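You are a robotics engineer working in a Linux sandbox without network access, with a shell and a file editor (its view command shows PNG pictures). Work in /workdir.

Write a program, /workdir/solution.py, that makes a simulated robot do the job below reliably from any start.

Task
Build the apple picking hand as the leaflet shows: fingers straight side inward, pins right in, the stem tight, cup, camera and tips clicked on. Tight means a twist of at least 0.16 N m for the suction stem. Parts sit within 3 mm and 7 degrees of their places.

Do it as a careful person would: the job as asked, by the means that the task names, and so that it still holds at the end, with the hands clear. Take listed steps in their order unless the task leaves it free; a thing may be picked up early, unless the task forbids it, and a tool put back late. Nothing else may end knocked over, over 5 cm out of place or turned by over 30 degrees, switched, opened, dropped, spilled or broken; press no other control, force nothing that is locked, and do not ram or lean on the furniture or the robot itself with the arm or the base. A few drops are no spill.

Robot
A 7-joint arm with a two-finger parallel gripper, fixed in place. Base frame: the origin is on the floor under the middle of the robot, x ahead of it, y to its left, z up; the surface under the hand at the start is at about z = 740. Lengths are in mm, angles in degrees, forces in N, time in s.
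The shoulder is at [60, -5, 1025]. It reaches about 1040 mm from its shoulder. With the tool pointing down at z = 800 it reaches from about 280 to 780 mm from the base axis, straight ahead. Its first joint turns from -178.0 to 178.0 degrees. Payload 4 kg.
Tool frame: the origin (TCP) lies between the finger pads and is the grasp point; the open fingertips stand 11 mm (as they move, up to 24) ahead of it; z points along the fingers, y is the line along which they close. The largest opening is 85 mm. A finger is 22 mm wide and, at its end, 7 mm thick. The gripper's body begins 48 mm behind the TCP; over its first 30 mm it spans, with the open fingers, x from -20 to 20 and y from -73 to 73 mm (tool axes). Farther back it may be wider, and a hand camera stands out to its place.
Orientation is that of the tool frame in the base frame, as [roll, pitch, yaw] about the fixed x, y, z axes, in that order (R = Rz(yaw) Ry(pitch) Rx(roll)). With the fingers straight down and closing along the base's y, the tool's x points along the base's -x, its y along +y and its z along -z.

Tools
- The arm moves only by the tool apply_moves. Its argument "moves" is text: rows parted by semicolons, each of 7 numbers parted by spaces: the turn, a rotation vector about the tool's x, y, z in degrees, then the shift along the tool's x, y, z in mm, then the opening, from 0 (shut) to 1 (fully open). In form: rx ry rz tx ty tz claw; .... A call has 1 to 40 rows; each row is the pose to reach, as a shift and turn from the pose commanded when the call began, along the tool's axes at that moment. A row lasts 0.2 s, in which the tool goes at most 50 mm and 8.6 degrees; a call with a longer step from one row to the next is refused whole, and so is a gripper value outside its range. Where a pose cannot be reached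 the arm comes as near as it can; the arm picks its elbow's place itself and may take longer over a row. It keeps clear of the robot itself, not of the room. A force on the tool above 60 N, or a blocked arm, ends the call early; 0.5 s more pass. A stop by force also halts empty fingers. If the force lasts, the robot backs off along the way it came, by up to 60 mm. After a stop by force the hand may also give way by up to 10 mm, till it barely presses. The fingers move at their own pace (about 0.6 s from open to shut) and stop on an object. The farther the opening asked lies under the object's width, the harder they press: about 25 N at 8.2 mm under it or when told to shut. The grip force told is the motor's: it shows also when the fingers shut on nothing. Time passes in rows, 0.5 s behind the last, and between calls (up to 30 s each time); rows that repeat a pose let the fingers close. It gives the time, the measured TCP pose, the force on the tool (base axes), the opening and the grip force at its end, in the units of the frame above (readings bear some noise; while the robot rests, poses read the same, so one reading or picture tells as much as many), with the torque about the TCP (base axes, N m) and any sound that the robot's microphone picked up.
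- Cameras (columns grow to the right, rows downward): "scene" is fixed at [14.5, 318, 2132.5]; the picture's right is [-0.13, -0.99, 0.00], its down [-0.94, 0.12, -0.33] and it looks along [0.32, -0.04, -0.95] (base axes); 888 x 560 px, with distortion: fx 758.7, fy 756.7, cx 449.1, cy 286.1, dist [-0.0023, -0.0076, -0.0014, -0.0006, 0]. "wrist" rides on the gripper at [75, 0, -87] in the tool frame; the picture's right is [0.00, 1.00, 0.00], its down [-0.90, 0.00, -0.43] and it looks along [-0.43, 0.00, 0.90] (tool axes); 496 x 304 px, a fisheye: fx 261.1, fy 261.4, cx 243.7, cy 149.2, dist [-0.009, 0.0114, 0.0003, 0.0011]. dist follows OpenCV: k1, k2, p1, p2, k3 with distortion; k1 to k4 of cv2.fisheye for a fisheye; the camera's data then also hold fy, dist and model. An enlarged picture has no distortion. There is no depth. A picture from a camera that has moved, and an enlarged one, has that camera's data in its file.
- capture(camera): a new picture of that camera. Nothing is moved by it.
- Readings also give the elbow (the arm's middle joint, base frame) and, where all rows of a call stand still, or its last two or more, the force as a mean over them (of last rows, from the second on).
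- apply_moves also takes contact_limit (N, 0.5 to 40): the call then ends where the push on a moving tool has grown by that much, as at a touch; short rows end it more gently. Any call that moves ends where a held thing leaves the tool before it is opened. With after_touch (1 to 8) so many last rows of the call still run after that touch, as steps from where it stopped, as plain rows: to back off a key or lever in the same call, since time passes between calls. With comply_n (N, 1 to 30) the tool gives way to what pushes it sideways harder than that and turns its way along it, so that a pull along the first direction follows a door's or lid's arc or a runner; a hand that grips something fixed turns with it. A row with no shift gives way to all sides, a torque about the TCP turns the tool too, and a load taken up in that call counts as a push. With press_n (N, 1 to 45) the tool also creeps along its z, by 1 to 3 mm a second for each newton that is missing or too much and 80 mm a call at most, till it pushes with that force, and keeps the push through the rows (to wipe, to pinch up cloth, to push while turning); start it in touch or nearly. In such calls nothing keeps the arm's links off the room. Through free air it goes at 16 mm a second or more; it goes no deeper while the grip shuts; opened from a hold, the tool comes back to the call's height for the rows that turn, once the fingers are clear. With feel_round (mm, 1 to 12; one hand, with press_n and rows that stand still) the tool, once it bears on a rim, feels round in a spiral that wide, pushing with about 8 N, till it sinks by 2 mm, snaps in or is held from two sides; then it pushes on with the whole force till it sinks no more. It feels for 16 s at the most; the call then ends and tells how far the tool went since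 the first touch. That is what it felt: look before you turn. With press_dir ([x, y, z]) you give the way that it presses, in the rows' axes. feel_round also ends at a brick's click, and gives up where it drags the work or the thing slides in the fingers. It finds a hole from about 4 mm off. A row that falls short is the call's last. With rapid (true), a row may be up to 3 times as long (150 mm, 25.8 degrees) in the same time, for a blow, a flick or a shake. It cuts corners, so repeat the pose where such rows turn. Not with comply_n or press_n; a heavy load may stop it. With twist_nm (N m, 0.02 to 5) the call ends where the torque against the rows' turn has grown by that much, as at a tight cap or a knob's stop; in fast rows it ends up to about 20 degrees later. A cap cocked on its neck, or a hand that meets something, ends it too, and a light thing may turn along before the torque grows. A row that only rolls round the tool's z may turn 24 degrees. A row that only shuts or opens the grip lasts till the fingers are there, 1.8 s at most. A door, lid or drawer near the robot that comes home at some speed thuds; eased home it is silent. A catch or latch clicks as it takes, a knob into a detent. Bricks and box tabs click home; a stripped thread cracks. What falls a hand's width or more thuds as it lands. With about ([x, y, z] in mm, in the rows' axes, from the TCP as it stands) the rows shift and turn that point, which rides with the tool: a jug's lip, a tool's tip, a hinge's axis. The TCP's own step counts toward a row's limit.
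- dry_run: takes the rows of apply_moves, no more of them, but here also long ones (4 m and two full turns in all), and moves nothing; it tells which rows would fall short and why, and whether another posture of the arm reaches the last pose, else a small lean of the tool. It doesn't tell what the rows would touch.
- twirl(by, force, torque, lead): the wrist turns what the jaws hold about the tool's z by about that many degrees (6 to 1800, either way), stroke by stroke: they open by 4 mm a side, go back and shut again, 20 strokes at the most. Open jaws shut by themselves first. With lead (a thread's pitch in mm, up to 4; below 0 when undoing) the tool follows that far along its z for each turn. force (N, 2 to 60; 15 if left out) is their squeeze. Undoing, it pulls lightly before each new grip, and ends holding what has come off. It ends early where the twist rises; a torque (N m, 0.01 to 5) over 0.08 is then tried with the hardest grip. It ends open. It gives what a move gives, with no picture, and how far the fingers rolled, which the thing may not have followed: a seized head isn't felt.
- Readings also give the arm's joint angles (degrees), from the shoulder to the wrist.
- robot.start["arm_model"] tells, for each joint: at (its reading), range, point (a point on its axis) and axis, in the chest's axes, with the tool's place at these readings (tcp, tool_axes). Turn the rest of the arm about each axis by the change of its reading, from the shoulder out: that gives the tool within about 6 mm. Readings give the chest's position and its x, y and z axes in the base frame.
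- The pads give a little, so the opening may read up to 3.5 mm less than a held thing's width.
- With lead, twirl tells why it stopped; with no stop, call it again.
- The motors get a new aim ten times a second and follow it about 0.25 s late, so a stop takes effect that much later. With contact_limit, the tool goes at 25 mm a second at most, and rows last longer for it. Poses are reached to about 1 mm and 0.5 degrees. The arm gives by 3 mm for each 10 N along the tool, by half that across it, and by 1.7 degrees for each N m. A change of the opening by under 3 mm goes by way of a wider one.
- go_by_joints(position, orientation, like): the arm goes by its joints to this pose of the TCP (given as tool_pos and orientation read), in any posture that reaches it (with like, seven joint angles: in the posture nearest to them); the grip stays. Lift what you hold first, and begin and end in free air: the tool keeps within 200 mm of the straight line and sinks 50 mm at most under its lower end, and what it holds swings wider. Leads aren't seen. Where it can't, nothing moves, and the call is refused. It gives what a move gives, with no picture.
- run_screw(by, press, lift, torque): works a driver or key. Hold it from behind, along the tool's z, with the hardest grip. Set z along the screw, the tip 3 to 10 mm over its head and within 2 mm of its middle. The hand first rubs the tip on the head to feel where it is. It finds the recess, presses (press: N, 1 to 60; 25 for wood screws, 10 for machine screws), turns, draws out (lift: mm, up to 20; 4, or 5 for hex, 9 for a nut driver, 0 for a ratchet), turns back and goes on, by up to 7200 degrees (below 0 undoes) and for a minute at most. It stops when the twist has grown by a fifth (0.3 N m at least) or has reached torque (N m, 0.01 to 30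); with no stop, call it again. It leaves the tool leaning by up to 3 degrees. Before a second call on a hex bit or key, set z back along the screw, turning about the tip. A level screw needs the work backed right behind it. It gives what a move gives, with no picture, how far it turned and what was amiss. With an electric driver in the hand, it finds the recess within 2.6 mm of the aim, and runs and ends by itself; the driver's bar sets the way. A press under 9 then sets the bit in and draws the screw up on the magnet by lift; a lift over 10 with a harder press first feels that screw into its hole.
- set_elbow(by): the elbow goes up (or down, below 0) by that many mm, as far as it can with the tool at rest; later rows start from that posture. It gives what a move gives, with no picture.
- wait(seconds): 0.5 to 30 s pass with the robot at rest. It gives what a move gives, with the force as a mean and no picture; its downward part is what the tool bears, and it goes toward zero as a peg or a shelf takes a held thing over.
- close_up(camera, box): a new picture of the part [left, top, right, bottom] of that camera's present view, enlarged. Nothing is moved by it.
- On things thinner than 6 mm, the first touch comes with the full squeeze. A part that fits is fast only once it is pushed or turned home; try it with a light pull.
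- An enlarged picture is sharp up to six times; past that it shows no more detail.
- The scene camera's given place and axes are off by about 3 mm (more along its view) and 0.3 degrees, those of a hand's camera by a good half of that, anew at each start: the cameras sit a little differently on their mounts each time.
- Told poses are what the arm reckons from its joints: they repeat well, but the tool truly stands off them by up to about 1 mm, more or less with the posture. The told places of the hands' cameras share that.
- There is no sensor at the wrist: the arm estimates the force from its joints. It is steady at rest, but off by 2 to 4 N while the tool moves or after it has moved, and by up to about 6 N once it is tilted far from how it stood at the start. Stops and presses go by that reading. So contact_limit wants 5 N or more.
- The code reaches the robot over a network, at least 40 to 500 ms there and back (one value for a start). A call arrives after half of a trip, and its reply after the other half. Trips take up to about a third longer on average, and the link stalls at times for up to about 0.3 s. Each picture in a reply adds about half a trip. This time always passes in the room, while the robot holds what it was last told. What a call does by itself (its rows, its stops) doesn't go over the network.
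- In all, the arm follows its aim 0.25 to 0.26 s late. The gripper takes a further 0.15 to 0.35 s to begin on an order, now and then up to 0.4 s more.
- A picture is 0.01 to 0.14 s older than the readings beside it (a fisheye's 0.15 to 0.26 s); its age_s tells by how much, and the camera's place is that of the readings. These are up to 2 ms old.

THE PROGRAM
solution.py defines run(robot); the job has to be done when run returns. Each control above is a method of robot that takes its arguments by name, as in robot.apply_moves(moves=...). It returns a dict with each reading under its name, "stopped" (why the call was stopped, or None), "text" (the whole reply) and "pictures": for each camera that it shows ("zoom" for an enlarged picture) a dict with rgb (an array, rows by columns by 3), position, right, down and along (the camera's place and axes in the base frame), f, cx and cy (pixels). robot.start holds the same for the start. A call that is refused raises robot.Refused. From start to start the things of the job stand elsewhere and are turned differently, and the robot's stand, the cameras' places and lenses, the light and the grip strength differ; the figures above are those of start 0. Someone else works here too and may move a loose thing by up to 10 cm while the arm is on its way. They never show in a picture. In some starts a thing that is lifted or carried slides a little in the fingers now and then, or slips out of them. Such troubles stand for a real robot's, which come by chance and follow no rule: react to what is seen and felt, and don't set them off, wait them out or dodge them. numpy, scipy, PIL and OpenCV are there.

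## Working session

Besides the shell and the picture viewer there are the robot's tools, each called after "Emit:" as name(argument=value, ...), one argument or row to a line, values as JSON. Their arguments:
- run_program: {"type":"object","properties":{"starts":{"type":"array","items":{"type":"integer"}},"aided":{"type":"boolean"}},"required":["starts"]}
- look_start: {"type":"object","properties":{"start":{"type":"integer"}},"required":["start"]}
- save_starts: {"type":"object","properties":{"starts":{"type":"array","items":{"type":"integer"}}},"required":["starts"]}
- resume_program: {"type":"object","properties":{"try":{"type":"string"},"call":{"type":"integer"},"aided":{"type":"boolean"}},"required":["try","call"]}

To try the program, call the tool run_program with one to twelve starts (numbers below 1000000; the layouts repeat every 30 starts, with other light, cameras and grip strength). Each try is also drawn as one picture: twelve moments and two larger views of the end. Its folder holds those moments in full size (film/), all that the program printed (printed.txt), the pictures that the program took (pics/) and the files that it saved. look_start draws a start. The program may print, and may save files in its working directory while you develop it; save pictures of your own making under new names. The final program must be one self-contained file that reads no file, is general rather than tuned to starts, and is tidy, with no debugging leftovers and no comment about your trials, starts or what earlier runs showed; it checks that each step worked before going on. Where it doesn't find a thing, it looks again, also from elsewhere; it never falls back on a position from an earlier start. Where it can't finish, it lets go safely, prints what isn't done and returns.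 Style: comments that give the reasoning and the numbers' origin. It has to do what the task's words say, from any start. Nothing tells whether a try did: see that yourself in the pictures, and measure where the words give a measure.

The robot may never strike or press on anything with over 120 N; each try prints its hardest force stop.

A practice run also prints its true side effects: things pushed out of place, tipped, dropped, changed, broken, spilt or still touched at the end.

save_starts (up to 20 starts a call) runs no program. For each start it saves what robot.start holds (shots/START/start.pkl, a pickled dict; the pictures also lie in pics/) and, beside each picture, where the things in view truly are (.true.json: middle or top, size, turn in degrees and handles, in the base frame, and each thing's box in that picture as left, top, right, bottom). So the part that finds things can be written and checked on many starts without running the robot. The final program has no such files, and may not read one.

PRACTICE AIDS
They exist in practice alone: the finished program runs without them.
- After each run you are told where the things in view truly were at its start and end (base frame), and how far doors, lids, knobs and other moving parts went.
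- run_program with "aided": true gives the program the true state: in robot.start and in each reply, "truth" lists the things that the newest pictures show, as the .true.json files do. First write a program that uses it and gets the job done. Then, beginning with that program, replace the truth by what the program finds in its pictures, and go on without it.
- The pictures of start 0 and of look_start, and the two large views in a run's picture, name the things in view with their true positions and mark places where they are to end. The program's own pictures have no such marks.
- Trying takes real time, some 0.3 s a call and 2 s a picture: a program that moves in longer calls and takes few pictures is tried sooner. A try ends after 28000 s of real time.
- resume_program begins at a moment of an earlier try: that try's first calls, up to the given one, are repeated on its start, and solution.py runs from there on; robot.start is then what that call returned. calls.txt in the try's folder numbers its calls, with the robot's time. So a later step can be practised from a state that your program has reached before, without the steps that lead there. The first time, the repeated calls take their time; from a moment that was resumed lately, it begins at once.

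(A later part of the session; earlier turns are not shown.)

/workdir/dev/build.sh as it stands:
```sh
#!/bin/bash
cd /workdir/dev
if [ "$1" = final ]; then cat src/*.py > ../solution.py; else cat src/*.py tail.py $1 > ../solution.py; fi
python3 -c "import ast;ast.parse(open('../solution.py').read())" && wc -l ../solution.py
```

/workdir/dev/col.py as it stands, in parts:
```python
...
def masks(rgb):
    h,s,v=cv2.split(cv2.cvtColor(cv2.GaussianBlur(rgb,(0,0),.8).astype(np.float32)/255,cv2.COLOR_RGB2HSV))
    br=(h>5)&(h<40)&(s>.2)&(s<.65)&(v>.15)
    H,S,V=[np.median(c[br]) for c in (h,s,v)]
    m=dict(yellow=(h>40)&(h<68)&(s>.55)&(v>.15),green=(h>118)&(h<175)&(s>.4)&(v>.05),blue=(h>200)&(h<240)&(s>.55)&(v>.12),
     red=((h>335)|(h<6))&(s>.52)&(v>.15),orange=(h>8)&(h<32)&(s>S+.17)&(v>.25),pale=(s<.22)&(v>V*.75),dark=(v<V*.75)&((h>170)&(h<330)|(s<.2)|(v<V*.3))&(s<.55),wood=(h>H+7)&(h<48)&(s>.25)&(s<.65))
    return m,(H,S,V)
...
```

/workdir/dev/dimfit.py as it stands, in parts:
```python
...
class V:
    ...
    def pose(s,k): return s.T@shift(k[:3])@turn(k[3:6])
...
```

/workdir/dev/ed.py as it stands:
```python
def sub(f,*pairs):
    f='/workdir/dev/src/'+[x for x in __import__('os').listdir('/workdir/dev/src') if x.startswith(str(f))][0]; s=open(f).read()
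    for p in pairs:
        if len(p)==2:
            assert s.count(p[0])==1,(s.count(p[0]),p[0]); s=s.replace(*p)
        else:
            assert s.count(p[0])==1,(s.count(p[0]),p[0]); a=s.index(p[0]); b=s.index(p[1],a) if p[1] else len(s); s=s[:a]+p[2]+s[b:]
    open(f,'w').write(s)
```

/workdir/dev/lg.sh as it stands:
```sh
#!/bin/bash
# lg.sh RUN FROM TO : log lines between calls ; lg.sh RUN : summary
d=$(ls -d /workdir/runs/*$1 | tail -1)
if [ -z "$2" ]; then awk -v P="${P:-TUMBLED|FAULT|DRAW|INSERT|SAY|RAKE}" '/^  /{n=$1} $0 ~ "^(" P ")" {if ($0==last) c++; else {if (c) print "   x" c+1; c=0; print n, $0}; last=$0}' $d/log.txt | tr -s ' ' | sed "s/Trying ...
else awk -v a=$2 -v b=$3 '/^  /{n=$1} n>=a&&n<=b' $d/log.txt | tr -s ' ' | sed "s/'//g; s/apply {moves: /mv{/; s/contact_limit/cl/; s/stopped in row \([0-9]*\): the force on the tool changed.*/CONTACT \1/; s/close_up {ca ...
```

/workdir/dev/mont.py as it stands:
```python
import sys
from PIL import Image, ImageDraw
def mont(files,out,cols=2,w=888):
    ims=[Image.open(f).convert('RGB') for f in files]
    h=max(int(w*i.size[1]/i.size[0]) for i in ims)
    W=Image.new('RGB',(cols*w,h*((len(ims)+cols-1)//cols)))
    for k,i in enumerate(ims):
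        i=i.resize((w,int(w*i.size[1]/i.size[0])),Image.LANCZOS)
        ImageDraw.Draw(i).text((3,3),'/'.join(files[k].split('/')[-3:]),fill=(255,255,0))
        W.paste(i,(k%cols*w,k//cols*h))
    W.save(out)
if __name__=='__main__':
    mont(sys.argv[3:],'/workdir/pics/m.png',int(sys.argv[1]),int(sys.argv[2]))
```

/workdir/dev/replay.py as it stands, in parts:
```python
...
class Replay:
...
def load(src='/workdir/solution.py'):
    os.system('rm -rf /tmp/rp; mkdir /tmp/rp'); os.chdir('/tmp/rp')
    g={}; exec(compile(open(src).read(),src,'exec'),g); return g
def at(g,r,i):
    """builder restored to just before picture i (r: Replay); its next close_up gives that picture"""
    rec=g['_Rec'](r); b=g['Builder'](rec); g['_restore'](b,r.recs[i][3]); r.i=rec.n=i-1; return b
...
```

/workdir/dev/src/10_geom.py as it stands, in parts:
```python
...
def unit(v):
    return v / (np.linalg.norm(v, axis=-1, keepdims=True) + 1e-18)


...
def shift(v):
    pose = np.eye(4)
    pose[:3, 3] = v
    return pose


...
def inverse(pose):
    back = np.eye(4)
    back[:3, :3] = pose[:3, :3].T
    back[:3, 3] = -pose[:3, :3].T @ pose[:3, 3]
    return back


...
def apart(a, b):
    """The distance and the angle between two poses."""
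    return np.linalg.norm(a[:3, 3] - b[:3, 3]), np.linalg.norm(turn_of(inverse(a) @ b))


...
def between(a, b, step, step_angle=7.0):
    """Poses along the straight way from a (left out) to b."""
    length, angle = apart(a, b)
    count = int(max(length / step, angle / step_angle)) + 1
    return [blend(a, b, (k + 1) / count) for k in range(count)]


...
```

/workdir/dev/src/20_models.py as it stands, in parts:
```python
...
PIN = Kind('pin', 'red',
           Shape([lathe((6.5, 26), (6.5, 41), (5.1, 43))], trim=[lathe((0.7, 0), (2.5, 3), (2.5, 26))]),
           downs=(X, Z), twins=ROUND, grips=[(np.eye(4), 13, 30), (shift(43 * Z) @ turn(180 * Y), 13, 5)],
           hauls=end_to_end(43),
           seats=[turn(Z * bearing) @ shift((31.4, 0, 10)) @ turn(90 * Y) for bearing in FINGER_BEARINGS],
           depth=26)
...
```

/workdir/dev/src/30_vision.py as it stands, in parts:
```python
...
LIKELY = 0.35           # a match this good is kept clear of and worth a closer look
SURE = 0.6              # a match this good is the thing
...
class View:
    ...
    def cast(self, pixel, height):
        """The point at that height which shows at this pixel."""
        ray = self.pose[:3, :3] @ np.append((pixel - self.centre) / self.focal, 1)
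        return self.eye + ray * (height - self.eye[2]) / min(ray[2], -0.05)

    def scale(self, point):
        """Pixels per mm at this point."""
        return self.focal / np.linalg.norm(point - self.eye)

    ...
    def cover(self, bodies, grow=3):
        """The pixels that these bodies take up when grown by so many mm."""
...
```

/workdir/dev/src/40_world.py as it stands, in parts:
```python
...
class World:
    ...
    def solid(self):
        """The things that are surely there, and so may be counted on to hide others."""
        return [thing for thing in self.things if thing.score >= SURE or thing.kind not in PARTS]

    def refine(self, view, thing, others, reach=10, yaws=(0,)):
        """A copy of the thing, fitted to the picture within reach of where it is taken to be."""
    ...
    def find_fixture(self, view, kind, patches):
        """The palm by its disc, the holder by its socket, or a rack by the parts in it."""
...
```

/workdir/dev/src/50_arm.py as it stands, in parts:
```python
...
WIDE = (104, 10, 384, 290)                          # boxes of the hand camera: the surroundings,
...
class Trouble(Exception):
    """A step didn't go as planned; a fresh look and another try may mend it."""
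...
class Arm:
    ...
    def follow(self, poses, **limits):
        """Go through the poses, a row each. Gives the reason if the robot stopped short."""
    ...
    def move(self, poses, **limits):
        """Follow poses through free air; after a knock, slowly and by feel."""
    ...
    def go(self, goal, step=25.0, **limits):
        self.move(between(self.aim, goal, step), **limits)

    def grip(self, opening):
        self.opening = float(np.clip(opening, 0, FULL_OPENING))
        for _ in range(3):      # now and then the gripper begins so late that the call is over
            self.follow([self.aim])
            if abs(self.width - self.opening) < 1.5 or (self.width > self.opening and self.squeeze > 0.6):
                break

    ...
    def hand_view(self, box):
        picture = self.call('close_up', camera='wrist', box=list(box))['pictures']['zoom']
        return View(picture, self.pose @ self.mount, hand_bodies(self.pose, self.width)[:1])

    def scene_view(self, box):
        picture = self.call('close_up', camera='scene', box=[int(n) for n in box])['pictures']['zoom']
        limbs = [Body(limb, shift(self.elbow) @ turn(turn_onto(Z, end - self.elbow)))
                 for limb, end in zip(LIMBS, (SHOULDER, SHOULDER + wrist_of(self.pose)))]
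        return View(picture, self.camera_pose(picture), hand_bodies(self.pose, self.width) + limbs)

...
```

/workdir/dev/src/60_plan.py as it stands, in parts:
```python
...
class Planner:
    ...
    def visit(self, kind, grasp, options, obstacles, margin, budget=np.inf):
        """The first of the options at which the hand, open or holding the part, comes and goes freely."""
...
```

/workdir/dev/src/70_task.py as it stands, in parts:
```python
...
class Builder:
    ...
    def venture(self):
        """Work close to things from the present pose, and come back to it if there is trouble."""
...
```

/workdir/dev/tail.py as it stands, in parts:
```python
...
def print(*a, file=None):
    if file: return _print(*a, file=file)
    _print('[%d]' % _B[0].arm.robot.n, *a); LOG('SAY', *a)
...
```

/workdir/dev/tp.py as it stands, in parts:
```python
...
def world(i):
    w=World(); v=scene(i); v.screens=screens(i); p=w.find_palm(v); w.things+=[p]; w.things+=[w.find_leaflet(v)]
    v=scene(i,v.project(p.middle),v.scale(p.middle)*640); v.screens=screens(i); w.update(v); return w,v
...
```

Emit:
run_program(
  starts=[45,127,46,48,49,75,76,77,78,120,121,122],
)

```text
start 45: the program ran to its end; ended at 657 s after 310 calls; force stops 0; side effects: none; picture: runs/025_start45/film.png
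truly, at the start (base frame, mm): picker finger middle [578.0, 467.0, 805.0], turned -92.0 degrees; locking pin middle [580.0, 118.0, 774.0], turned -89.0 degrees; picker finger middle [576.0, 417.0, 805.0], turned -92.0 degrees; locking pin middle [581.0, 68.0, 774.0], turned -89.0 degrees; picker finger middle [574.0, 367.0, 805.0], turned -92.0 degrees; locking pin middle [582.0, 18.0, 774.0], turned -89.0 degrees; air filter middle [375.0, 62.0, 753.0], turned -172.0 degrees; finger tip middle [501.0, 382.0, 752.0], turned 10.0 degrees; finger tip middle [359.0, 368.0, 752.0], turned -75.0 degrees; finger tip middle [508.0, 525.0, 752.0], turned 44.0 degrees; suction stem middle [452.0, 231.0, 758.0], turned 7.0 degrees; suction cup middle [476.0, 45.0, 759.0], turned 178.0 degrees; camera module middle [628.0, -175.0, 757.0], turned 180.0 degrees; pin holder middle [576.0, 68.0, 762.0], turned -89.0 degrees; camera holder middle [550.0, -120.0, 752.0], turned -90.0 degrees
truly, at the end (base frame, mm): picker finger middle [576.0, 256.0, 845.0], turned 60.0 degrees; locking pin middle [577.0, 256.0, 802.0], turned 148.0 degrees; picker finger middle [498.0, 210.0, 845.0], turned -180.0 degrees; picker finger middle [576.0, 165.0, 845.0], turned -60.0 degrees; locking pin middle [497.0, 210.0, 802.0], turned -90.0 degrees; finger tip middle [504.0, 210.0, 899.0], turned 10.0 degrees; finger tip middle [573.0, 170.0, 899.0], turned -75.0 degrees; finger tip middle [573.0, 250.0, 899.0], turned 44.0 degrees; suction stem middle [550.0, 210.0, 835.0], turned 11.0 degrees; suction cup middle [550.0, 210.0, 861.0], turned 178.0 degrees; camera module middle [595.0, 211.0, 811.0], turned -90.0 degrees; leaflet middle [805.0, 290.0, 873.0], turned -83.0 degrees; pin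 holder middle [577.0, 67.0, 762.0], turned -89.0 degrees; finger holder middle [577.0, 423.0, 754.0], turned -92.0 degrees
[308] The hand is built.
[310] calls 310 sim 657.1 real 615

start 127: the program ran to its end; ended at 637 s after 305 calls; force stops 0; side effects: none; picture: runs/025_start127/film.png
truly, at the start (base frame, mm): picker finger middle [717.0, 243.0, 805.0], turned -65.0 degrees; locking pin middle [695.0, -102.0, 774.0], turned -84.0 degrees; picker finger middle [738.0, 198.0, 805.0], turned -65.0 degrees; locking pin middle [700.0, -151.0, 774.0], turned -84.0 degrees; picker finger middle [759.0, 153.0, 805.0], turned -65.0 degrees; locking pin middle [706.0, -201.0, 774.0], turned -84.0 degrees; air filter middle [661.0, -18.0, 753.0], turned -83.0 degrees; finger tip middle [570.0, 223.0, 752.0], turned 123.0 degrees; finger tip middle [508.0, 119.0, 752.0], turned -90.0 degrees; finger tip middle [573.0, 150.0, 752.0], turned -47.0 degrees; suction stem middle [738.0, 28.0, 758.0], turned -90.0 degrees; suction cup middle [615.0, -121.0, 759.0], turned -80.0 degrees; camera module middle [549.0, -34.0, 757.0], turned 43.0 degrees; pin holder middle [696.0, -152.0, 762.0], turned -84.0 degrees; camera holder middle [650.0, -270.0, 752.0], turned -90.0 degrees
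truly, at the end (base frame, mm): picker finger middle [676.0, 14.0, 845.0], turned -60.0 degrees; locking pin middle [597.0, 60.0, 802.0], turned -90.0 degrees; picker finger middle [597.0, 60.0, 845.0], turned 180.0 degrees; locking pin middle [677.0, 14.0, 802.0], turned 31.0 degrees; picker finger middle [677.0, 105.0, 845.0], turned 60.0 degrees; locking pin middle [677.0, 106.0, 802.0], turned 152.0 degrees; finger tip middle [604.0, 60.0, 899.0], turned 123.0 degrees; finger tip middle [673.0, 100.0, 899.0], turned -90.0 degrees; finger tip middle [673.0, 20.0, 899.0], turned -47.0 degrees; suction stem middle [650.0, 60.0, 835.0], turned -83.0 degrees; suction cup middle [650.0, 60.0, 861.0], turned -81.0 degrees; camera module middle [695.0, 60.0, 811.0], turned 90.0 degrees; finger holder middle [735.0, 204.0, 754.0], turned -65.0 degrees; pin holder middle [695.0, -152.0, 762.0], turned -84.0 degrees; leaflet middle [924.0, 55.0, 873.0], turned -93.0 degrees; camera holder middle [650.0, -270.0, 752.0], turned -90.0 degrees
[303] The hand is built.
[305] calls 305 sim 636.9 real 591

start 46: the program ran to its end; ended at 704 s after 299 calls; force stops 0; side effects: none; picture: runs/025_start46/film.png
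truly, at the start (base frame, mm): picker finger middle [647.0, 319.0, 805.0], turned -103.0 degrees; locking pin middle [662.0, -152.0, 774.0], turned -88.0 degrees; picker finger middle [636.0, 270.0, 805.0], turned -103.0 degrees; locking pin middle [663.0, -202.0, 774.0], turned -88.0 degrees; picker finger middle [625.0, 221.0, 805.0], turned -103.0 degrees; locking pin middle [665.0, -252.0, 774.0], turned -88.0 degrees; air filter middle [424.0, -338.0, 753.0], turned 176.0 degrees; finger tip middle [606.0, 89.0, 752.0], turned -5.0 degrees; finger tip middle [435.0, 169.0, 752.0], turned -168.0 degrees; finger tip middle [562.0, 139.0, 752.0], turned 3.0 degrees; suction stem middle [591.0, -106.0, 758.0], turned -172.0 degrees; suction cup middle [575.0, -233.0, 759.0], turned 16.0 degrees; camera module middle [698.0, -28.0, 757.0], turned -140.0 degrees; camera holder middle [600.0, -320.0, 752.0], turned -90.0 degrees; pin holder middle [658.0, -202.0, 762.0], turned -88.0 degrees
truly, at the end (base frame, mm): picker finger middle [626.0, 56.0, 845.0], turned 60.0 degrees; locking pin middle [547.0, 10.0, 802.0], turned -90.0 degrees; picker finger middle [548.0, 10.0, 845.0], turned 180.0 degrees; locking pin middle [627.0, -36.0, 802.0], turned 30.0 degrees; picker finger middle [626.0, -35.0, 845.0], turned -60.0 degrees; locking pin middle [626.0, 57.0, 802.0], turned 150.0 degrees; finger tip middle [623.0, -30.0, 899.0], turned -5.0 degrees; finger tip middle [554.0, 10.0, 899.0], turned -168.0 degrees; finger tip middle [623.0, 50.0, 899.0], turned 3.0 degrees; suction stem middle [600.0, 10.0, 835.0], turned -166.0 degrees; suction cup middle [600.0, 10.0, 861.0], turned 15.0 degrees; camera module middle [645.0, 10.0, 811.0], turned -90.0 degrees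; leaflet middle [862.0, 53.0, 873.0], turned -95.0 degrees; pin holder middle [658.0, -201.0, 762.0], turned -88.0 degrees; finger holder middle [638.0, 277.0, 754.0], turned -103.0 degrees; camera holder middle [600.0, -320.0, 752.0], turned -90.0 degrees
[297] The hand is built.
[299] calls 299 sim 703.4 real 608

start 48: the program ran to its end; ended at 817 s after 363 calls; force stops 0; side effects: none; picture: runs/025_start48/film.png
truly, at the start (base frame, mm): picker finger middle [610.0, 316.0, 805.0], turned -105.0 degrees; locking pin middle [628.0, -55.0, 774.0], turned -123.0 degrees; picker finger middle [597.0, 268.0, 805.0], turned -105.0 degrees; locking pin middle [601.0, -97.0, 774.0], turned -123.0 degrees; picker finger middle [585.0, 219.0, 805.0], turned -105.0 degrees; locking pin middle [573.0, -139.0, 774.0], turned -123.0 degrees; air filter middle [666.0, 85.0, 753.0], turned 40.0 degrees; finger tip middle [412.0, 126.0, 752.0], turned -129.0 degrees; finger tip middle [428.0, 257.0, 752.0], turned -86.0 degrees; finger tip middle [485.0, 318.0, 752.0], turned -117.0 degrees; suction stem middle [366.0, 62.0, 758.0], turned 5.0 degrees; suction cup middle [443.0, -243.0, 759.0], turned -22.0 degrees; camera module middle [496.0, -273.0, 757.0], turned -109.0 degrees; finger holder middle [599.0, 274.0, 754.0], turned -105.0 degrees
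truly, at the end (base frame, mm): picker finger middle [576.0, 156.0, 845.0], turned 60.0 degrees; locking pin middle [576.0, 156.0, 802.0], turned 149.0 degrees; picker finger middle [497.0, 110.0, 845.0], turned 179.0 degrees; locking pin middle [577.0, 64.0, 802.0], turned 31.0 degrees; picker finger middle [576.0, 65.0, 845.0], turned -60.0 degrees; locking pin middle [497.0, 110.0, 802.0], turned -90.0 degrees; finger tip middle [504.0, 110.0, 899.0], turned -131.0 degrees; finger tip middle [573.0, 150.0, 899.0], turned -86.0 degrees; finger tip middle [573.0, 70.0, 899.0], turned -117.0 degrees; suction stem middle [550.0, 110.0, 835.0], turned 13.0 degrees; suction cup middle [550.0, 110.0, 861.0], turned -22.0 degrees; camera module middle [595.0, 110.0, 812.0], turned -90.0 degrees; pin holder middle [595.0, -94.0, 762.0], turned -122.0 degrees; leaflet middle [811.0, 194.0, 873.0], turned -85.0 degrees; finger holder middle [599.0, 274.0, 754.0], turned -104.0 degrees; camera holder middle [550.0, -220.0, 752.0], turned -90.0 degrees
[88] Trying again, since the arm stopped in row 13: the held thing left the tool.
[89] Trying again, since the camera slipped out of the fingers.
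[103] Trying again, since the arm stopped in row 8: the held thing left the tool.
[104] Trying again, since the camera slipped out of the fingers.
[361] The hand is built.
[363] calls 363 sim 816.9 real 743

start 49: the program ran to its end; ended at 657 s after 306 calls; force stops 0; side effects: none; picture: runs/025_start49/film.png
truly, at the start (base frame, mm): picker finger middle [695.0, 335.0, 805.0], turned -97.0 degrees; locking pin middle [671.0, 19.0, 774.0], turned -67.0 degrees; picker finger middle [689.0, 285.0, 805.0], turned -97.0 degrees; locking pin middle [690.0, -27.0, 774.0], turned -67.0 degrees; picker finger middle [682.0, 236.0, 805.0], turned -97.0 degrees; locking pin middle [710.0, -73.0, 774.0], turned -67.0 degrees; air filter middle [547.0, 91.0, 753.0], turned -7.0 degrees; finger tip middle [410.0, 186.0, 752.0], turned -43.0 degrees; finger tip middle [433.0, 273.0, 752.0], turned 20.0 degrees; finger tip middle [642.0, 437.0, 752.0], turned 163.0 degrees; suction stem middle [537.0, 44.0, 758.0], turned -103.0 degrees; suction cup middle [479.0, -170.0, 759.0], turned 0.0 degrees; camera module middle [634.0, -238.0, 757.0], turned 114.0 degrees
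truly, at the end (base frame, mm): picker finger middle [626.0, 206.0, 845.0], turned 60.0 degrees; locking pin middle [547.0, 160.0, 802.0], turned -89.0 degrees; picker finger middle [547.0, 160.0, 845.0], turned -180.0 degrees; locking pin middle [626.0, 114.0, 802.0], turned 30.0 degrees; picker finger middle [626.0, 114.0, 845.0], turned -60.0 degrees; locking pin middle [627.0, 207.0, 802.0], turned 151.0 degrees; finger tip middle [554.0, 160.0, 899.0], turned -44.0 degrees; finger tip middle [623.0, 120.0, 899.0], turned 20.0 degrees; finger tip middle [623.0, 200.0, 899.0], turned 133.0 degrees; suction stem middle [600.0, 160.0, 835.0], turned -96.0 degrees; suction cup middle [600.0, 160.0, 861.0], turned 14.0 degrees; camera module middle [645.0, 161.0, 811.0], turned 90.0 degrees; finger holder middle [689.0, 292.0, 754.0], turned -97.0 degrees; leaflet middle [879.0, 279.0, 873.0], turned -93.0 degrees; pin holder middle [685.0, -28.0, 762.0], turned -67.0 degrees
[244] Trying again, since the finger tip is no longer where it was.
[304] The hand is built.
[306] calls 306 sim 657.0 real 604

start 75: the program ran to its end; ended at 686 s after 303 calls; force stops 0; side effects: none; picture: runs/025_start75/film.png
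truly, at the start (base frame, mm): picker finger middle [578.0, 467.0, 805.0], turned -92.0 degrees; locking pin middle [580.0, 118.0, 774.0], turned -89.0 degrees; picker finger middle [576.0, 417.0, 805.0], turned -92.0 degrees; locking pin middle [581.0, 68.0, 774.0], turned -89.0 degrees; picker finger middle [574.0, 367.0, 805.0], turned -92.0 degrees; locking pin middle [582.0, 18.0, 774.0], turned -89.0 degrees; air filter middle [375.0, 62.0, 753.0], turned -172.0 degrees; finger tip middle [501.0, 382.0, 752.0], turned 10.0 degrees; finger tip middle [359.0, 368.0, 752.0], turned -75.0 degrees; finger tip middle [508.0, 525.0, 752.0], turned 44.0 degrees; suction stem middle [452.0, 231.0, 758.0], turned 7.0 degrees; suction cup middle [476.0, 45.0, 759.0], turned 178.0 degrees; camera module middle [628.0, -175.0, 757.0], turned 180.0 degrees; finger holder middle [577.0, 423.0, 754.0], turned -92.0 degrees; pin holder middle [576.0, 68.0, 762.0], turned -89.0 degrees; leaflet middle [805.0, 290.0, 873.0], turned -83.0 degrees
truly, at the end (base frame, mm): picker finger middle [576.0, 256.0, 845.0], turned 60.0 degrees; picker finger middle [497.0, 210.0, 845.0], turned -178.0 degrees; locking pin middle [577.0, 163.0, 802.0], turned 33.0 degrees; picker finger middle [576.0, 165.0, 845.0], turned -60.0 degrees; locking pin middle [497.0, 210.0, 802.0], turned -89.0 degrees; finger tip middle [501.0, 382.0, 752.0], turned 10.0 degrees; finger tip middle [359.0, 368.0, 752.0], turned -75.0 degrees; finger tip middle [508.0, 525.0, 752.0], turned 44.0 degrees; suction stem middle [550.0, 210.0, 835.0], turned 10.0 degrees; suction cup middle [550.0, 210.0, 861.0], turned 178.0 degrees; camera module middle [595.0, 211.0, 811.0], turned -90.0 degrees; finger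 holder middle [576.0, 423.0, 754.0], turned -92.0 degrees
[224] Trying again, since the arm stopped in row 8: the held thing left the tool.
[225] Trying again, since the arm stopped in row 5: the held thing left the tool.
[302] Gave up, since no pin was found. Not done: pin, finger tip.
[303] calls 303 sim 685.9 real 602

start 76: the program ran to its end; ended at 628 s after 297 calls; force stops 0; side effects: none; picture: runs/025_start76/film.png
truly, at the start (base frame, mm): picker finger middle [647.0, 319.0, 805.0], turned -103.0 degrees; locking pin middle [662.0, -152.0, 774.0], turned -88.0 degrees; picker finger middle [636.0, 270.0, 805.0], turned -103.0 degrees; locking pin middle [663.0, -202.0, 774.0], turned -88.0 degrees; picker finger middle [625.0, 221.0, 805.0], turned -103.0 degrees; locking pin middle [665.0, -252.0, 774.0], turned -88.0 degrees; air filter middle [424.0, -338.0, 753.0], turned 176.0 degrees; finger tip middle [606.0, 89.0, 752.0], turned -5.0 degrees; finger tip middle [435.0, 169.0, 752.0], turned -168.0 degrees; finger tip middle [562.0, 139.0, 752.0], turned 3.0 degrees; suction stem middle [591.0, -106.0, 758.0], turned -172.0 degrees; suction cup middle [575.0, -233.0, 759.0], turned 16.0 degrees; camera module middle [698.0, -28.0, 757.0], turned -140.0 degrees; camera holder middle [600.0, -320.0, 752.0], turned -90.0 degrees
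truly, at the end (base frame, mm): picker finger middle [626.0, 56.0, 845.0], turned 60.0 degrees; locking pin middle [547.0, 10.0, 802.0], turned -91.0 degrees; picker finger middle [547.0, 10.0, 845.0], turned -180.0 degrees; picker finger middle [627.0, -35.0, 845.0], turned -60.0 degrees; locking pin middle [626.0, 57.0, 802.0], turned 151.0 degrees; finger tip middle [554.0, 10.0, 899.0], turned -4.0 degrees; finger tip middle [623.0, 50.0, 899.0], turned -167.0 degrees; finger tip middle [623.0, -29.0, 899.0], turned 3.0 degrees; suction stem middle [600.0, 10.0, 835.0], turned -149.0 degrees; suction cup middle [600.0, 10.0, 861.0], turned 17.0 degrees; camera module middle [645.0, 10.0, 811.0], turned -90.0 degrees; leaflet middle [862.0, 53.0, 873.0], turned -95.0 degrees; finger holder middle [638.0, 277.0, 754.0], turned -103.0 degrees; pin holder middle [658.0, -202.0, 762.0], turned -88.0 degrees
[295] The hand is built.
[297] calls 297 sim 628.1 real 585

start 77: the program ran to its end; ended at 623 s after 293 calls; force stops 0; side effects: none; picture: runs/025_start77/film.png
truly, at the start (base frame, mm): picker finger middle [653.0, 350.0, 805.0], turned -96.0 degrees; locking pin middle [627.0, 48.0, 774.0], turned -86.0 degrees; picker finger middle [648.0, 300.0, 805.0], turned -96.0 degrees; locking pin middle [631.0, -2.0, 774.0], turned -86.0 degrees; picker finger middle [643.0, 251.0, 805.0], turned -96.0 degrees; locking pin middle [635.0, -52.0, 774.0], turned -86.0 degrees; air filter middle [528.0, 74.0, 753.0], turned 81.0 degrees; finger tip middle [479.0, 259.0, 752.0], turned -111.0 degrees; finger tip middle [558.0, 375.0, 752.0], turned -176.0 degrees; finger tip middle [481.0, 337.0, 752.0], turned 179.0 degrees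; suction stem middle [553.0, -28.0, 758.0], turned 48.0 degrees; suction cup middle [482.0, -72.0, 759.0], turned 3.0 degrees; camera module middle [735.0, -139.0, 757.0], turned -94.0 degrees; finger holder middle [649.0, 307.0, 754.0], turned -96.0 degrees; leaflet middle [819.0, 235.0, 873.0], turned -91.0 degrees; pin holder middle [626.0, -2.0, 762.0], turned -86.0 degrees
truly, at the end (base frame, mm): picker finger middle [626.0, 206.0, 845.0], turned 60.0 degrees; locking pin middle [547.0, 160.0, 802.0], turned -89.0 degrees; picker finger middle [548.0, 160.0, 845.0], turned 180.0 degrees; locking pin middle [627.0, 114.0, 802.0], turned 31.0 degrees; picker finger middle [626.0, 115.0, 845.0], turned -60.0 degrees; locking pin middle [626.0, 207.0, 802.0], turned 151.0 degrees; finger tip middle [623.0, 120.0, 899.0], turned -111.0 degrees; finger tip middle [623.0, 200.0, 899.0], turned -175.0 degrees; finger tip middle [554.0, 160.0, 899.0], turned 179.0 degrees; suction stem middle [600.0, 160.0, 835.0], turned 57.0 degrees; suction cup middle [600.0, 160.0, 861.0], turned 3.0 degrees; camera module middle [645.0, 161.0, 811.0], turned -90.0 degrees; leaflet middle [819.0, 235.0, 873.0], turned -91.0 degrees; finger holder middle [649.0, 307.0, 754.0], turned -96.0 degrees; pin holder middle [626.0, -1.0, 762.0], turned -86.0 degrees
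[291] The hand is built.
[293] calls 293 sim 622.6 real 577

start 78: the program ran to its end; ended at 672 s after 295 calls; force stops 0; side effects: none; picture: runs/025_start78/film.png
truly, at the start (base frame, mm): picker finger middle [610.0, 316.0, 805.0], turned -105.0 degrees; locking pin middle [628.0, -55.0, 774.0], turned -123.0 degrees; picker finger middle [597.0, 268.0, 805.0], turned -105.0 degrees; locking pin middle [601.0, -97.0, 774.0], turned -123.0 degrees; picker finger middle [585.0, 219.0, 805.0], turned -105.0 degrees; locking pin middle [573.0, -139.0, 774.0], turned -123.0 degrees; air filter middle [666.0, 85.0, 753.0], turned 40.0 degrees; finger tip middle [412.0, 126.0, 752.0], turned -129.0 degrees; finger tip middle [428.0, 257.0, 752.0], turned -86.0 degrees; finger tip middle [485.0, 318.0, 752.0], turned -117.0 degrees; suction stem middle [366.0, 62.0, 758.0], turned 5.0 degrees; suction cup middle [443.0, -243.0, 759.0], turned -22.0 degrees; camera module middle [496.0, -273.0, 757.0], turned -109.0 degrees; finger holder middle [599.0, 274.0, 754.0], turned -105.0 degrees
truly, at the end (base frame, mm): picker finger middle [576.0, 156.0, 845.0], turned 60.0 degrees; locking pin middle [576.0, 157.0, 802.0], turned 150.0 degrees; picker finger middle [497.0, 110.0, 845.0], turned 180.0 degrees; locking pin middle [576.0, 64.0, 802.0], turned 29.0 degrees; picker finger middle [576.0, 65.0, 845.0], turned -60.0 degrees; locking pin middle [497.0, 110.0, 802.0], turned -90.0 degrees; finger tip middle [573.0, 71.0, 899.0], turned -129.0 degrees; finger tip middle [504.0, 110.0, 899.0], turned -86.0 degrees; finger tip middle [573.0, 150.0, 899.0], turned -118.0 degrees; suction stem middle [550.0, 110.0, 835.0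], turned 12.0 degrees; suction cup middle [550.0, 110.0, 861.0], turned -22.0 degrees; camera module middle [595.0, 110.0, 811.0], turned -90.0 degrees; finger holder middle [599.0, 274.0, 754.0], turned -105.0 degrees; leaflet middle [811.0, 194.0, 873.0], turned -85.0 degrees; pin holder middle [596.0, -93.0, 762.0], turned -122.0 degrees
[293] The hand is built.
[295] calls 295 sim 672.2 real 596

start 120: the program ran to its end; ended at 673 s after 315 calls; force stops 0; side effects: none; picture: runs/025_start120/film.png
truly, at the start (base frame, mm): picker finger middle [520.0, 497.0, 805.0], turned -92.0 degrees; locking pin middle [586.0, 164.0, 774.0], turned -61.0 degrees; picker finger middle [517.0, 447.0, 805.0], turned -92.0 degrees; locking pin middle [610.0, 120.0, 774.0], turned -61.0 degrees; picker finger middle [515.0, 397.0, 805.0], turned -92.0 degrees; locking pin middle [634.0, 76.0, 774.0], turned -61.0 degrees; air filter middle [492.0, -91.0, 753.0], turned -81.0 degrees; finger tip middle [455.0, 357.0, 752.0], turned 74.0 degrees; finger tip middle [349.0, 472.0, 752.0], turned 50.0 degrees; finger tip middle [445.0, 593.0, 752.0], turned 154.0 degrees; suction stem middle [476.0, 182.0, 758.0], turned 55.0 degrees; suction cup middle [452.0, 13.0, 759.0], turned 34.0 degrees; camera module middle [615.0, -27.0, 757.0], turned 41.0 degrees; camera holder middle [550.0, -20.0, 752.0], turned -90.0 degrees; pin holder middle [606.0, 117.0, 762.0], turned -61.0 degrees
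truly, at the end (base frame, mm): picker finger middle [576.0, 356.0, 845.0], turned 60.0 degrees; locking pin middle [497.0, 310.0, 802.0], turned -90.0 degrees; picker finger middle [498.0, 310.0, 845.0], turned -180.0 degrees; picker finger middle [576.0, 265.0, 845.0], turned -60.0 degrees; locking pin middle [577.0, 356.0, 802.0], turned 150.0 degrees; finger tip middle [573.0, 350.0, 899.0], turned 75.0 degrees; finger tip middle [573.0, 270.0, 899.0], turned 50.0 degrees; finger tip middle [504.0, 310.0, 899.0], turned 154.0 degrees; suction stem middle [550.0, 310.0, 835.0], turned 55.0 degrees; suction cup middle [550.0, 310.0, 861.0], turned 25.0 degrees; camera module middle [595.0, 310.0, 811.0], turned 90.0 degrees; finger holder middle [518.0, 454.0, 754.0], turned -92.0 degrees; pin holder middle [605.0, 118.0, 762.0], turned -61.0 degrees; leaflet middle [794.0, 180.0, 873.0], turned -93.0 degrees; camera holder middle [550.0, -20.0, 752.0], turned -90.0 degrees
[67] Trying again, since the suction cup is no longer where it was.
[313] The hand is built.
[315] calls 315 sim 673.1 real 628

start 121: the program ran to its end; ended at 755 s after 324 calls; force stops 0; side effects: none; picture: runs/025_start121/film.png
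truly, at the start (base frame, mm): picker finger middle [745.0, 477.0, 805.0], turned -121.0 degrees; locking pin middle [708.0, 101.0, 774.0], turned -90.0 degrees; picker finger middle [720.0, 434.0, 805.0], turned -121.0 degrees; locking pin middle [708.0, 51.0, 774.0], turned -90.0 degrees; picker finger middle [694.0, 391.0, 805.0], turned -121.0 degrees; locking pin middle [708.0, 1.0, 774.0], turned -90.0 degrees; air filter middle [588.0, -69.0, 753.0], turned 170.0 degrees; finger tip middle [561.0, 213.0, 752.0], turned 62.0 degrees; finger tip middle [436.0, 259.0, 752.0], turned 105.0 degrees; finger tip middle [588.0, 458.0, 752.0], turned -95.0 degrees; suction stem middle [479.0, 128.0, 758.0], turned -105.0 degrees; suction cup middle [558.0, 65.0, 759.0], turned -101.0 degrees; camera module middle [767.0, 106.0, 757.0], turned -29.0 degrees; pin holder middle [703.0, 51.0, 762.0], turned -90.0 degrees
truly, at the end (base frame, mm): picker finger middle [598.0, 210.0, 845.0], turned 180.0 degrees; locking pin middle [677.0, 256.0, 802.0], turned 150.0 degrees; picker finger middle [676.0, 165.0, 845.0], turned -60.0 degrees; locking pin middle [676.0, 164.0, 802.0], turned 30.0 degrees; picker finger middle [676.0, 256.0, 845.0], turned 60.0 degrees; locking pin middle [597.0, 211.0, 802.0], turned -90.0 degrees; finger tip middle [673.0, 250.0, 899.0], turned 62.0 degrees; finger tip middle [673.0, 171.0, 899.0], turned 105.0 degrees; finger tip middle [604.0, 210.0, 899.0], turned -125.0 degrees; suction stem middle [650.0, 210.0, 835.0], turned -93.0 degrees; suction cup middle [650.0, 210.0, 861.0], turned -101.0 degrees; camera module middle [695.0, 211.0, 811.0], turned -90.0 degrees; pin holder middle [703.0, 51.0, 762.0], turned -90.0 degrees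; leaflet middle [914.0, 211.0, 873.0], turned -91.0 degrees; finger holder middle [723.0, 440.0, 754.0], turned -121.0 degrees; camera holder middle [650.0, -120.0, 752.0], turned -90.0 degrees
[322] The hand is built.
[324] calls 324 sim 755.3 real 657

start 122: the program ran to its end; ended at 675 s after 302 calls; force stops 0; side effects: none; picture: runs/025_start122/film.png
truly, at the start (base frame, mm): picker finger middle [602.0, 525.0, 805.0], turned -91.0 degrees; locking pin middle [635.0, 120.0, 774.0], turned -94.0 degrees; picker finger middle [601.0, 475.0, 805.0], turned -91.0 degrees; locking pin middle [631.0, 71.0, 774.0], turned -94.0 degrees; picker finger middle [600.0, 425.0, 805.0], turned -91.0 degrees; locking pin middle [627.0, 21.0, 774.0], turned -94.0 degrees; air filter middle [662.0, 267.0, 753.0], turned 174.0 degrees; finger tip middle [482.0, 255.0, 752.0], turned 5.0 degrees; finger tip middle [424.0, 339.0, 752.0], turned 79.0 degrees; finger tip middle [540.0, 563.0, 752.0], turned -104.0 degrees; suction stem middle [525.0, 131.0, 758.0], turned 95.0 degrees; suction cup middle [376.0, -8.0, 759.0], turned 108.0 degrees; camera module middle [462.0, 75.0, 757.0], turned -109.0 degrees; pin holder middle [627.0, 71.0, 762.0], turned -94.0 degrees; camera holder middle [600.0, -120.0, 752.0], turned -90.0 degrees
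truly, at the end (base frame, mm): picker finger middle [626.0, 255.0, 845.0], turned 60.0 degrees; locking pin middle [627.0, 256.0, 802.0], turned 147.0 degrees; picker finger middle [548.0, 210.0, 845.0], turned -180.0 degrees; locking pin middle [627.0, 164.0, 802.0], turned 30.0 degrees; picker finger middle [626.0, 165.0, 845.0], turned -60.0 degrees; locking pin middle [547.0, 210.0, 802.0], turned -89.0 degrees; finger tip middle [623.0, 170.0, 899.0], turned 4.0 degrees; finger tip middle [554.0, 210.0, 899.0], turned 79.0 degrees; finger tip middle [623.0, 250.0, 899.0], turned -104.0 degrees; suction stem middle [600.0, 210.0, 835.0], turned 100.0 degrees; suction cup middle [600.0, 210.0, 861.0], turned 109.0 degrees; camera module middle [645.0, 210.0, 811.0], turned -90.0 degrees; leaflet middle [828.0, 317.0, 873.0], turned -87.0 degrees; pin holder middle [627.0, 72.0, 762.0], turned -94.0 degrees; finger holder middle [601.0, 482.0, 754.0], turned -91.0 degrees
[300] The hand is built.
[302] calls 302 sim 674.5 real 644
```

```bash
cd /workdir/dev; W=200 ./lg.sh 025_start75 218 250 | grep -v "pic wrist" | cut -c1-160; ls ../runs/025_start75/ | grep "^v2[2-9]\|^v3" | tr '\n' ' '
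```

```text
 218 mv{2} t 511.7 [539.0 101.4 834.8] F [-0.5 -0.7 0.6] w 20.8/0 
UPDATE rack:0.83 pin:0.84 | n 18
PLAN pin [601.94 121.08 774.7 2.87 -92.97 2.72] tilt 19 roll -10 cost 2.3 0.5 open 21 hold [ 47.44 0. 24.98 -0. -100. -0. ] to palm
 220 mv{2} t 514.2 [540.0 99.9 835.2] F [0.0 -1.3 -0.1] w 20.8/0 
 221 mv{12 cl: 9.0} t 517.3 [551.0 113.2 787.5] F [-0.4 0.2 -0.2] w 20.8/0 
 222 mv{2} t 519.8 [551.0 113.2 787.7] F [-0.7 0.3 0.2] w 12.8/2 stopped in row 2: the held thing left the tool; the commanded pose is now the measured one
 223 mv{10} t 521.9 [537.6 114.2 789.5] F [0.0 0.6 0.6] w 12.8/3 stopped in row 8: the held thing left the tool; the commanded pose is now the measured one
 224 mv{7} t 523.9 [540.4 100.3 834.8] F [-0.8 -0.3 -1.9] w 12.8/6 
SAY Trying again since the arm stopped in row 8: the held thing left the tool.
 225 mv{9} t 525.5 [554.6 107.7 871.0] F [1.2 -2.1 1.5] w 25.2/0 stopped in row 5: the held thing left the tool; the commanded pose is now the measured one
SAY Trying again since the arm stopped in row 5: the held thing left the tool.
 226 mv{6} t 527.3 [580.1 118.4 933.8] F [-0.9 -2.6 0.1] w 11.2/0 
 227 mv{2} t 529.4 [580.0 118.3 933.7] F [-1.0 -2.7 0.2] w 59.5/0 
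UPDATE | n 17
 229 mv{20} t 534.5 [580.8 120.0 910.2] F [-0.7 -1.4 0.4] w 59.5/0 
 230 mv{1} t 535.4 [580.8 120.0 910.3] F [-0.8 -1.5 0.3] w 59.5/0 
UPDATE | n 17
 232 mv{20} t 540.6 [580.4 119.8 947.5] F [-0.5 0.5 0.3] w 59.5/0 
 233 mv{20} t 545.3 [580.6 119.5 948.4] F [0.1 -0.4 -0.5] w 59.5/0 
 234 mv{5} t 547.0 [580.3 120.2 910.0] F [-0.3 -1.6 1.4] w 59.5/0 
UPDATE | n 17
TUMBLED pin [581. 120. 774.] None
 236 mv{5} t 549.2 [580.1 120.1 960.1] F [-0.8 -1.2 -1.8] w 59.5/0 
UPDATE | n 17
 238 mv{16} t 553.5 [162.5 281.2 1060.1] F [0.1 0.0 0.5] w 59.5/0 
 239 pic scene 0
UPDATE rack:0.91 tip:1.00 tip:1.00 tip:0.98 lder:0.63 | n 17
 240 mv{20} t 558.8 [300.4 -180.1 1060.5] F [-0.2 -0.3 0.7] w 59.5/0 
 241 mv{1} t 559.7 [300.6 -179.8 1060.6] F [-0.3 -0.6 0.9] w 59.5/0 
 242 pic scene 0
UPDATE tip:1.00 tip:1.00 tip:0.98 lder:0.63 | n 17
 243 mv{17} t 564.3 [549.9 210.6 933.3] F [-1.7 -2.2 0.3] w 59.5/0 
UPDATE | n 17
 245 mv{20} t 569.3 [550.3 210.0 934.0] F [-0.1 -0.3 1.5] w 59.5/0 
 246 mv{1} t 570.2 [550.2 210.0 934.0] F [-0.3 -0.4 1.5] w 59.5/0 
UPDATE | n 17
 248 mv{20} t 575.3 [550.3 210.1 934.9] F [-0.6 0.1 0.0] w 59.5/0 
 249 mv{1} t 576.2 [550.3 210.1 934.8] F [-0.6 0.0 0.0] w 59.5/0 
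UPDATE rack:0.91 tip:1.00 tip:0.95 tip:0.98 | n 17
TUMBLED pin [550. 211. 782.] None
v228_look.jpg v231_look.jpg v235_look.jpg v235_tum0.jpg v235_tum1.jpg v235_tum2.jpg v237_look.jpg v239_look.jpg v242_look.jpg v244_look.jpg v247_look.jpg v250_look.jpg v250_tum0.jpg v250_tum1.jpg v250_tum2.jpg v252_look.jpg v255_look.jpg v258_look.jpg v258_tum0.jpg v258_tum1.jpg v258_tum2.jpg v260_look.jpg v263_look.jpg v266_look.jpg v266_tum0.jpg v266_tum1.jpg v266_tum2.jpg v270_look.jpg v273_look.jpg v276_look.jpg v276_tum0.jpg v276_tum1.jpg v276_tum2.jpg v280_look.jpg v282_look.jpg v284_look.jpg v288_look.jpg v290_look.jpg v292_look.jpg v294_look.jpg v296_look.jpg v298_look.jpg v300_look.jpg v302_look.jpg 
```

```bash
cd /workdir/dev; R=../runs/025_start75; python3 mont.py 3 520 $R/v228_look.jpg $R/v235_look.jpg $R/v242_look.jpg; grep -l "w 1[23]\.[0-9]/[0-9] .*left the tool" ../runs/*/log.txt; grep -h -o "w 1[123]\.[0-9]/[0-9] " ../runs/02[35]*/log.txt | sort | uniq -c | sort -rn | head -12
```

```text
../runs/017_start60/log.txt
../runs/017_start61/log.txt
../runs/017_start62/log.txt
../runs/018_start60/log.txt
../runs/019_start90/log.txt
../runs/019_start98/log.txt
../runs/023_start180/log.txt
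../runs/023_start47/log.txt
../runs/025_start75/log.txt
     24 w 12.9/4 
     19 w 12.9/3 
     15 w 12.8/3 
     13 w 12.8/4 
     11 w 12.8/2 
     10 w 12.7/4 
      6 w 12.9/2 
      6 w 12.8/6 
      6 w 12.7/5 
      4 w 12.7/3 
      4 w 12.7/2 
      3 w 12.9/5 
```

View /workdir/pics/m.png

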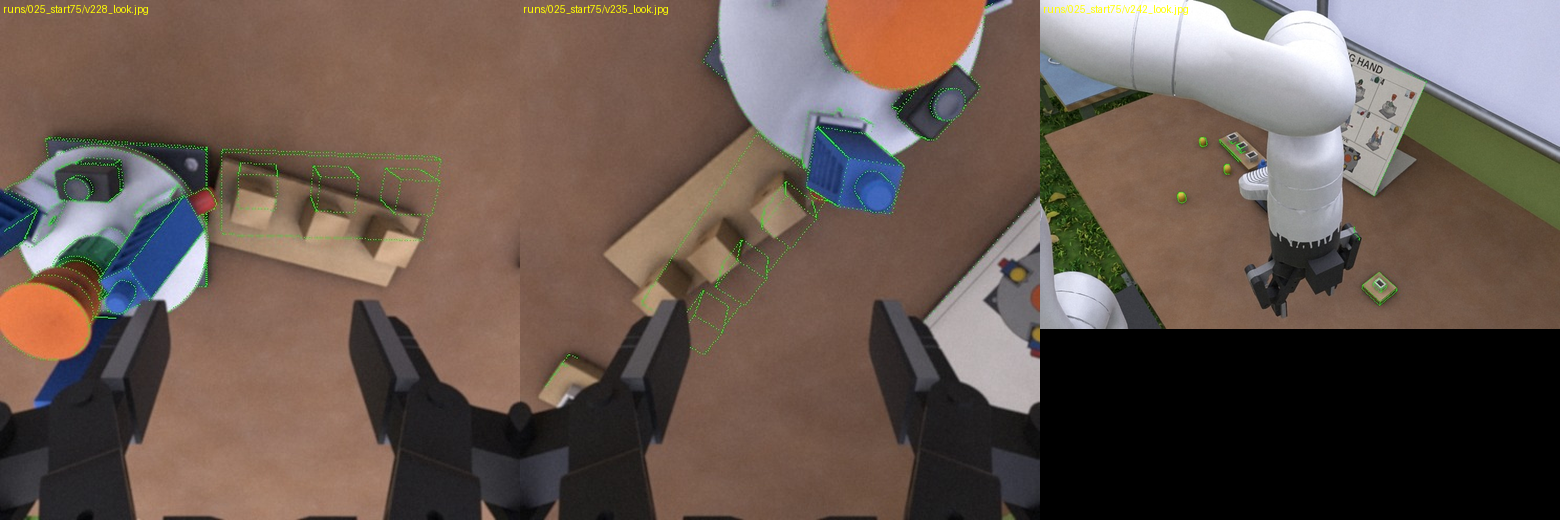

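```bash
cd /workdir/dev; python3 - <<'E'
from ed import sub
sub(50,("""        stopped = self.follow(poses, **(limits or""","""        # Friction leaves""","""        width = self.width
        stopped = self.follow(poses, **(limits or ({'contact_limit': 15} if self.knocked else {})))
        if stopped and 'left the tool' in stopped and abs(self.width - width) < 0.6:
            # The robot can take a light grip for a lost one, but the jaws would then have closed further.
            rest = poses[np.argmin([sum(apart(self.pose, pose)) for pose in poses]) + 1:]
            if rest:
                return self.move(rest, **limits)
        elif stopped:
            self.knocked = self.knocked or (not limits and 'force' in stopped)
            raise Trouble('the arm ' + stopped.split(';')[0])
"""))
sub(70,('''    def venture(self):
        """Work close to things from the present pose, and come back to it if there is trouble."""
        haven = self.arm.aim
        try:
            yield
        except Trouble:
''','''    def venture(self, opening=None):
        """Work close to things from the present pose. On trouble, open the jaws this far and come back."""
        haven = self.arm.aim
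        try:
            yield
        except Trouble:
            if opening and self.arm.opening < opening:
                self.arm.grip(opening)
'''),
("""        with self.venture():
            arm.go(visit.tool, step=5""","""        with self.venture(visit.opening):
            arm.go(visit.tool, step=5"""),
("""                arm.grip(visit.opening)
                raise Trouble(f'the jaws""","""                raise Trouble(f'the jaws"""),
("""        arm.move([level] + between(level""","""    def check_grip""","""        with self.venture():
            arm.move([level] + between(level, shift(22 * unit(way_out)) @ level, 3))
            arm.opening = 0
            arm.go(shift(way_out) @ level, step=3)
            moved = self.world.refine(arm.hand_view(WIDE), rack, [], reach=36, yaws=range(-8, 9, 2))
            dragged = (moved.pose @ inverse(rack.pose) @ pin.pose - pin.pose)[:3, 3]
            if moved.score > LIKELY and (way_out - dragged) @ unit(way_out) < PIN.depth - 2:
                self.pin_lifts.rotate(-1)
                raise Trouble('the pin took its rack along')

"""))
sub(40,("""        found = self.find_fixture(view, kind, patches)
        if found and contested:
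            others = [thing for thing in self.solid() if thing.kind not in (kind, content)]
""","""        found = self.find_fixture(view, kind, patches)
        others = [thing for thing in self.solid() if thing.kind not in (kind, content)]
        if lost and content and not found:      # an empty rack has no colour to go by
            found = self.refine(view, old, others, reach=35, yaws=range(-24, 25, 3))
            found = found if found.score >= SURE else None
        elif found and contested:
"""))
E
./build.sh; LIM=280 python3 t19.py 025_start75; grep -h -A2 "w 1[23]\.[0-9]/[0-9] .*left the tool" ../runs/0{19,23}*/log.txt | tr -s ' ' | sed 's/q \[[^]]*\]//' | cut -c1-150; cat > t20.py <<'E'
from replay import *
import glob,re,cv2
g=load(); r=Replay('025_start75')
for f in sorted(glob.glob(r.d+'/v*_look.jpg')):
    i=int(re.search(r'v(\d+)_look',f)[1])
    if i<227: continue
    b=at(g,r,i); del g['_B'][1:]
    v=b.arm.hand_view(g['WIDE']) if r.recs[i][1]['camera']=='wrist' else b.arm.scene_view((0,0,1,1))
    m=v.masks['red']&~v.cover([t for t in b.world.things if t.kind in (g['PIN'],g['LEAFLET'])],4)
    s=[(v.cast(g['centroid'](x),748).round()[:2].tolist(),int(cv2.contourArea(x)/v.scale(v.cast(g['centroid'](x),748))**2)) for x in g['blobs'](m)[:2]]
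    if s: print(i,s,end='; ')
E
python3 t20.py
```

```text
2268 ../solution.py
025_start75 17 ['228 pin rack 0.67 [553.  76. 762.] z1.00 False', '231 pin rack 0.73 [554.  78. 762.] z1.00 False', '235 pin rack 0.71 [554.  76. 762.] z1.00 False', '237 pin rack 0.72 [554.  77. 762.] z1.00 False', '239 pin rack 0.71 [556.  80. 762.] z1.00 False', '247 pin rack 0.85 [554.  75. 762.] z1.00 False', '260 pin rack 0.68 [554.  76. 762.] z1.00 False', '263 pin rack 0.65 [553.  77. 762.] z1.00 False', '266 pin rack 0.77 [554.  78. 762.] z1.00 False', '280 pin rack 0.72 [552.  75. 762.] z1.00 False']
 217 apply {'moves': 2} t 552.5 [607.3, 61.3, 787.0] F [-0.4, 1.4, 0.2] w 12.9/3  stopped in row 2: the held thing left the tool; the commanded pose i
 218 apply {'moves': 10} t 555.3 [588.9, 51.4, 788.3] F [0.5, 1.5, 0.5] w 12.9/3  
 219 apply {'moves': 8} t 557.7 [572.7, 42.2, 788.7] F [0.2, 1.3, 0.2] w 12.9/26  
--
 259 apply {'moves': 2} t 612.9 [550.4, -456.1, 788.0] F [-1.7, 0.2, 0.3] w 12.8/2  stopped in row 2: the held thing left the tool; the commanded pose
 260 apply {'moves': 10} t 614.6 [544.6, -450.9, 789.3] F [-1.1, -1.2, 0.8] w 12.8/4  stopped in row 6: the held thing left the tool; the commanded po
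 261 apply {'moves': 7} t 616.6 [543.8, -447.9, 837.2] F [-0.9, -0.4, -0.7] w 12.8/3  
SAY Trying again, since the arm stopped in row 6: the held thing left the tool.
--
 217 apply {'moves': 2} t 528.3 [606.5, 62.0, 787.0] F [-0.7, 0.5, -1.3] w 12.7/2  stopped in row 2: the held thing left the tool; the commanded pose 
 218 apply {'moves': 10} t 531.0 [587.9, 51.1, 788.6] F [-0.3, 0.8, -0.7] w 12.7/2  
 219 apply {'moves': 7} t 533.2 [572.4, 43.1, 788.9] F [0.0, 1.6, -1.1] w 12.7/22  
--
 223 apply {'moves': 2} t 548.6 [605.2, -54.0, 787.0] F [0.8, -0.6, 0.0] w 12.8/2  stopped in row 2: the held thing left the tool; the commanded pose 
 224 apply {'moves': 10} t 551.4 [583.7, -55.6, 788.7] F [0.1, -0.4, -1.1] w 12.8/4  
 225 apply {'moves': 8} t 553.7 [565.8, -56.8, 788.2] F [0.2, 0.2, -0.4] w 12.8/24  
```

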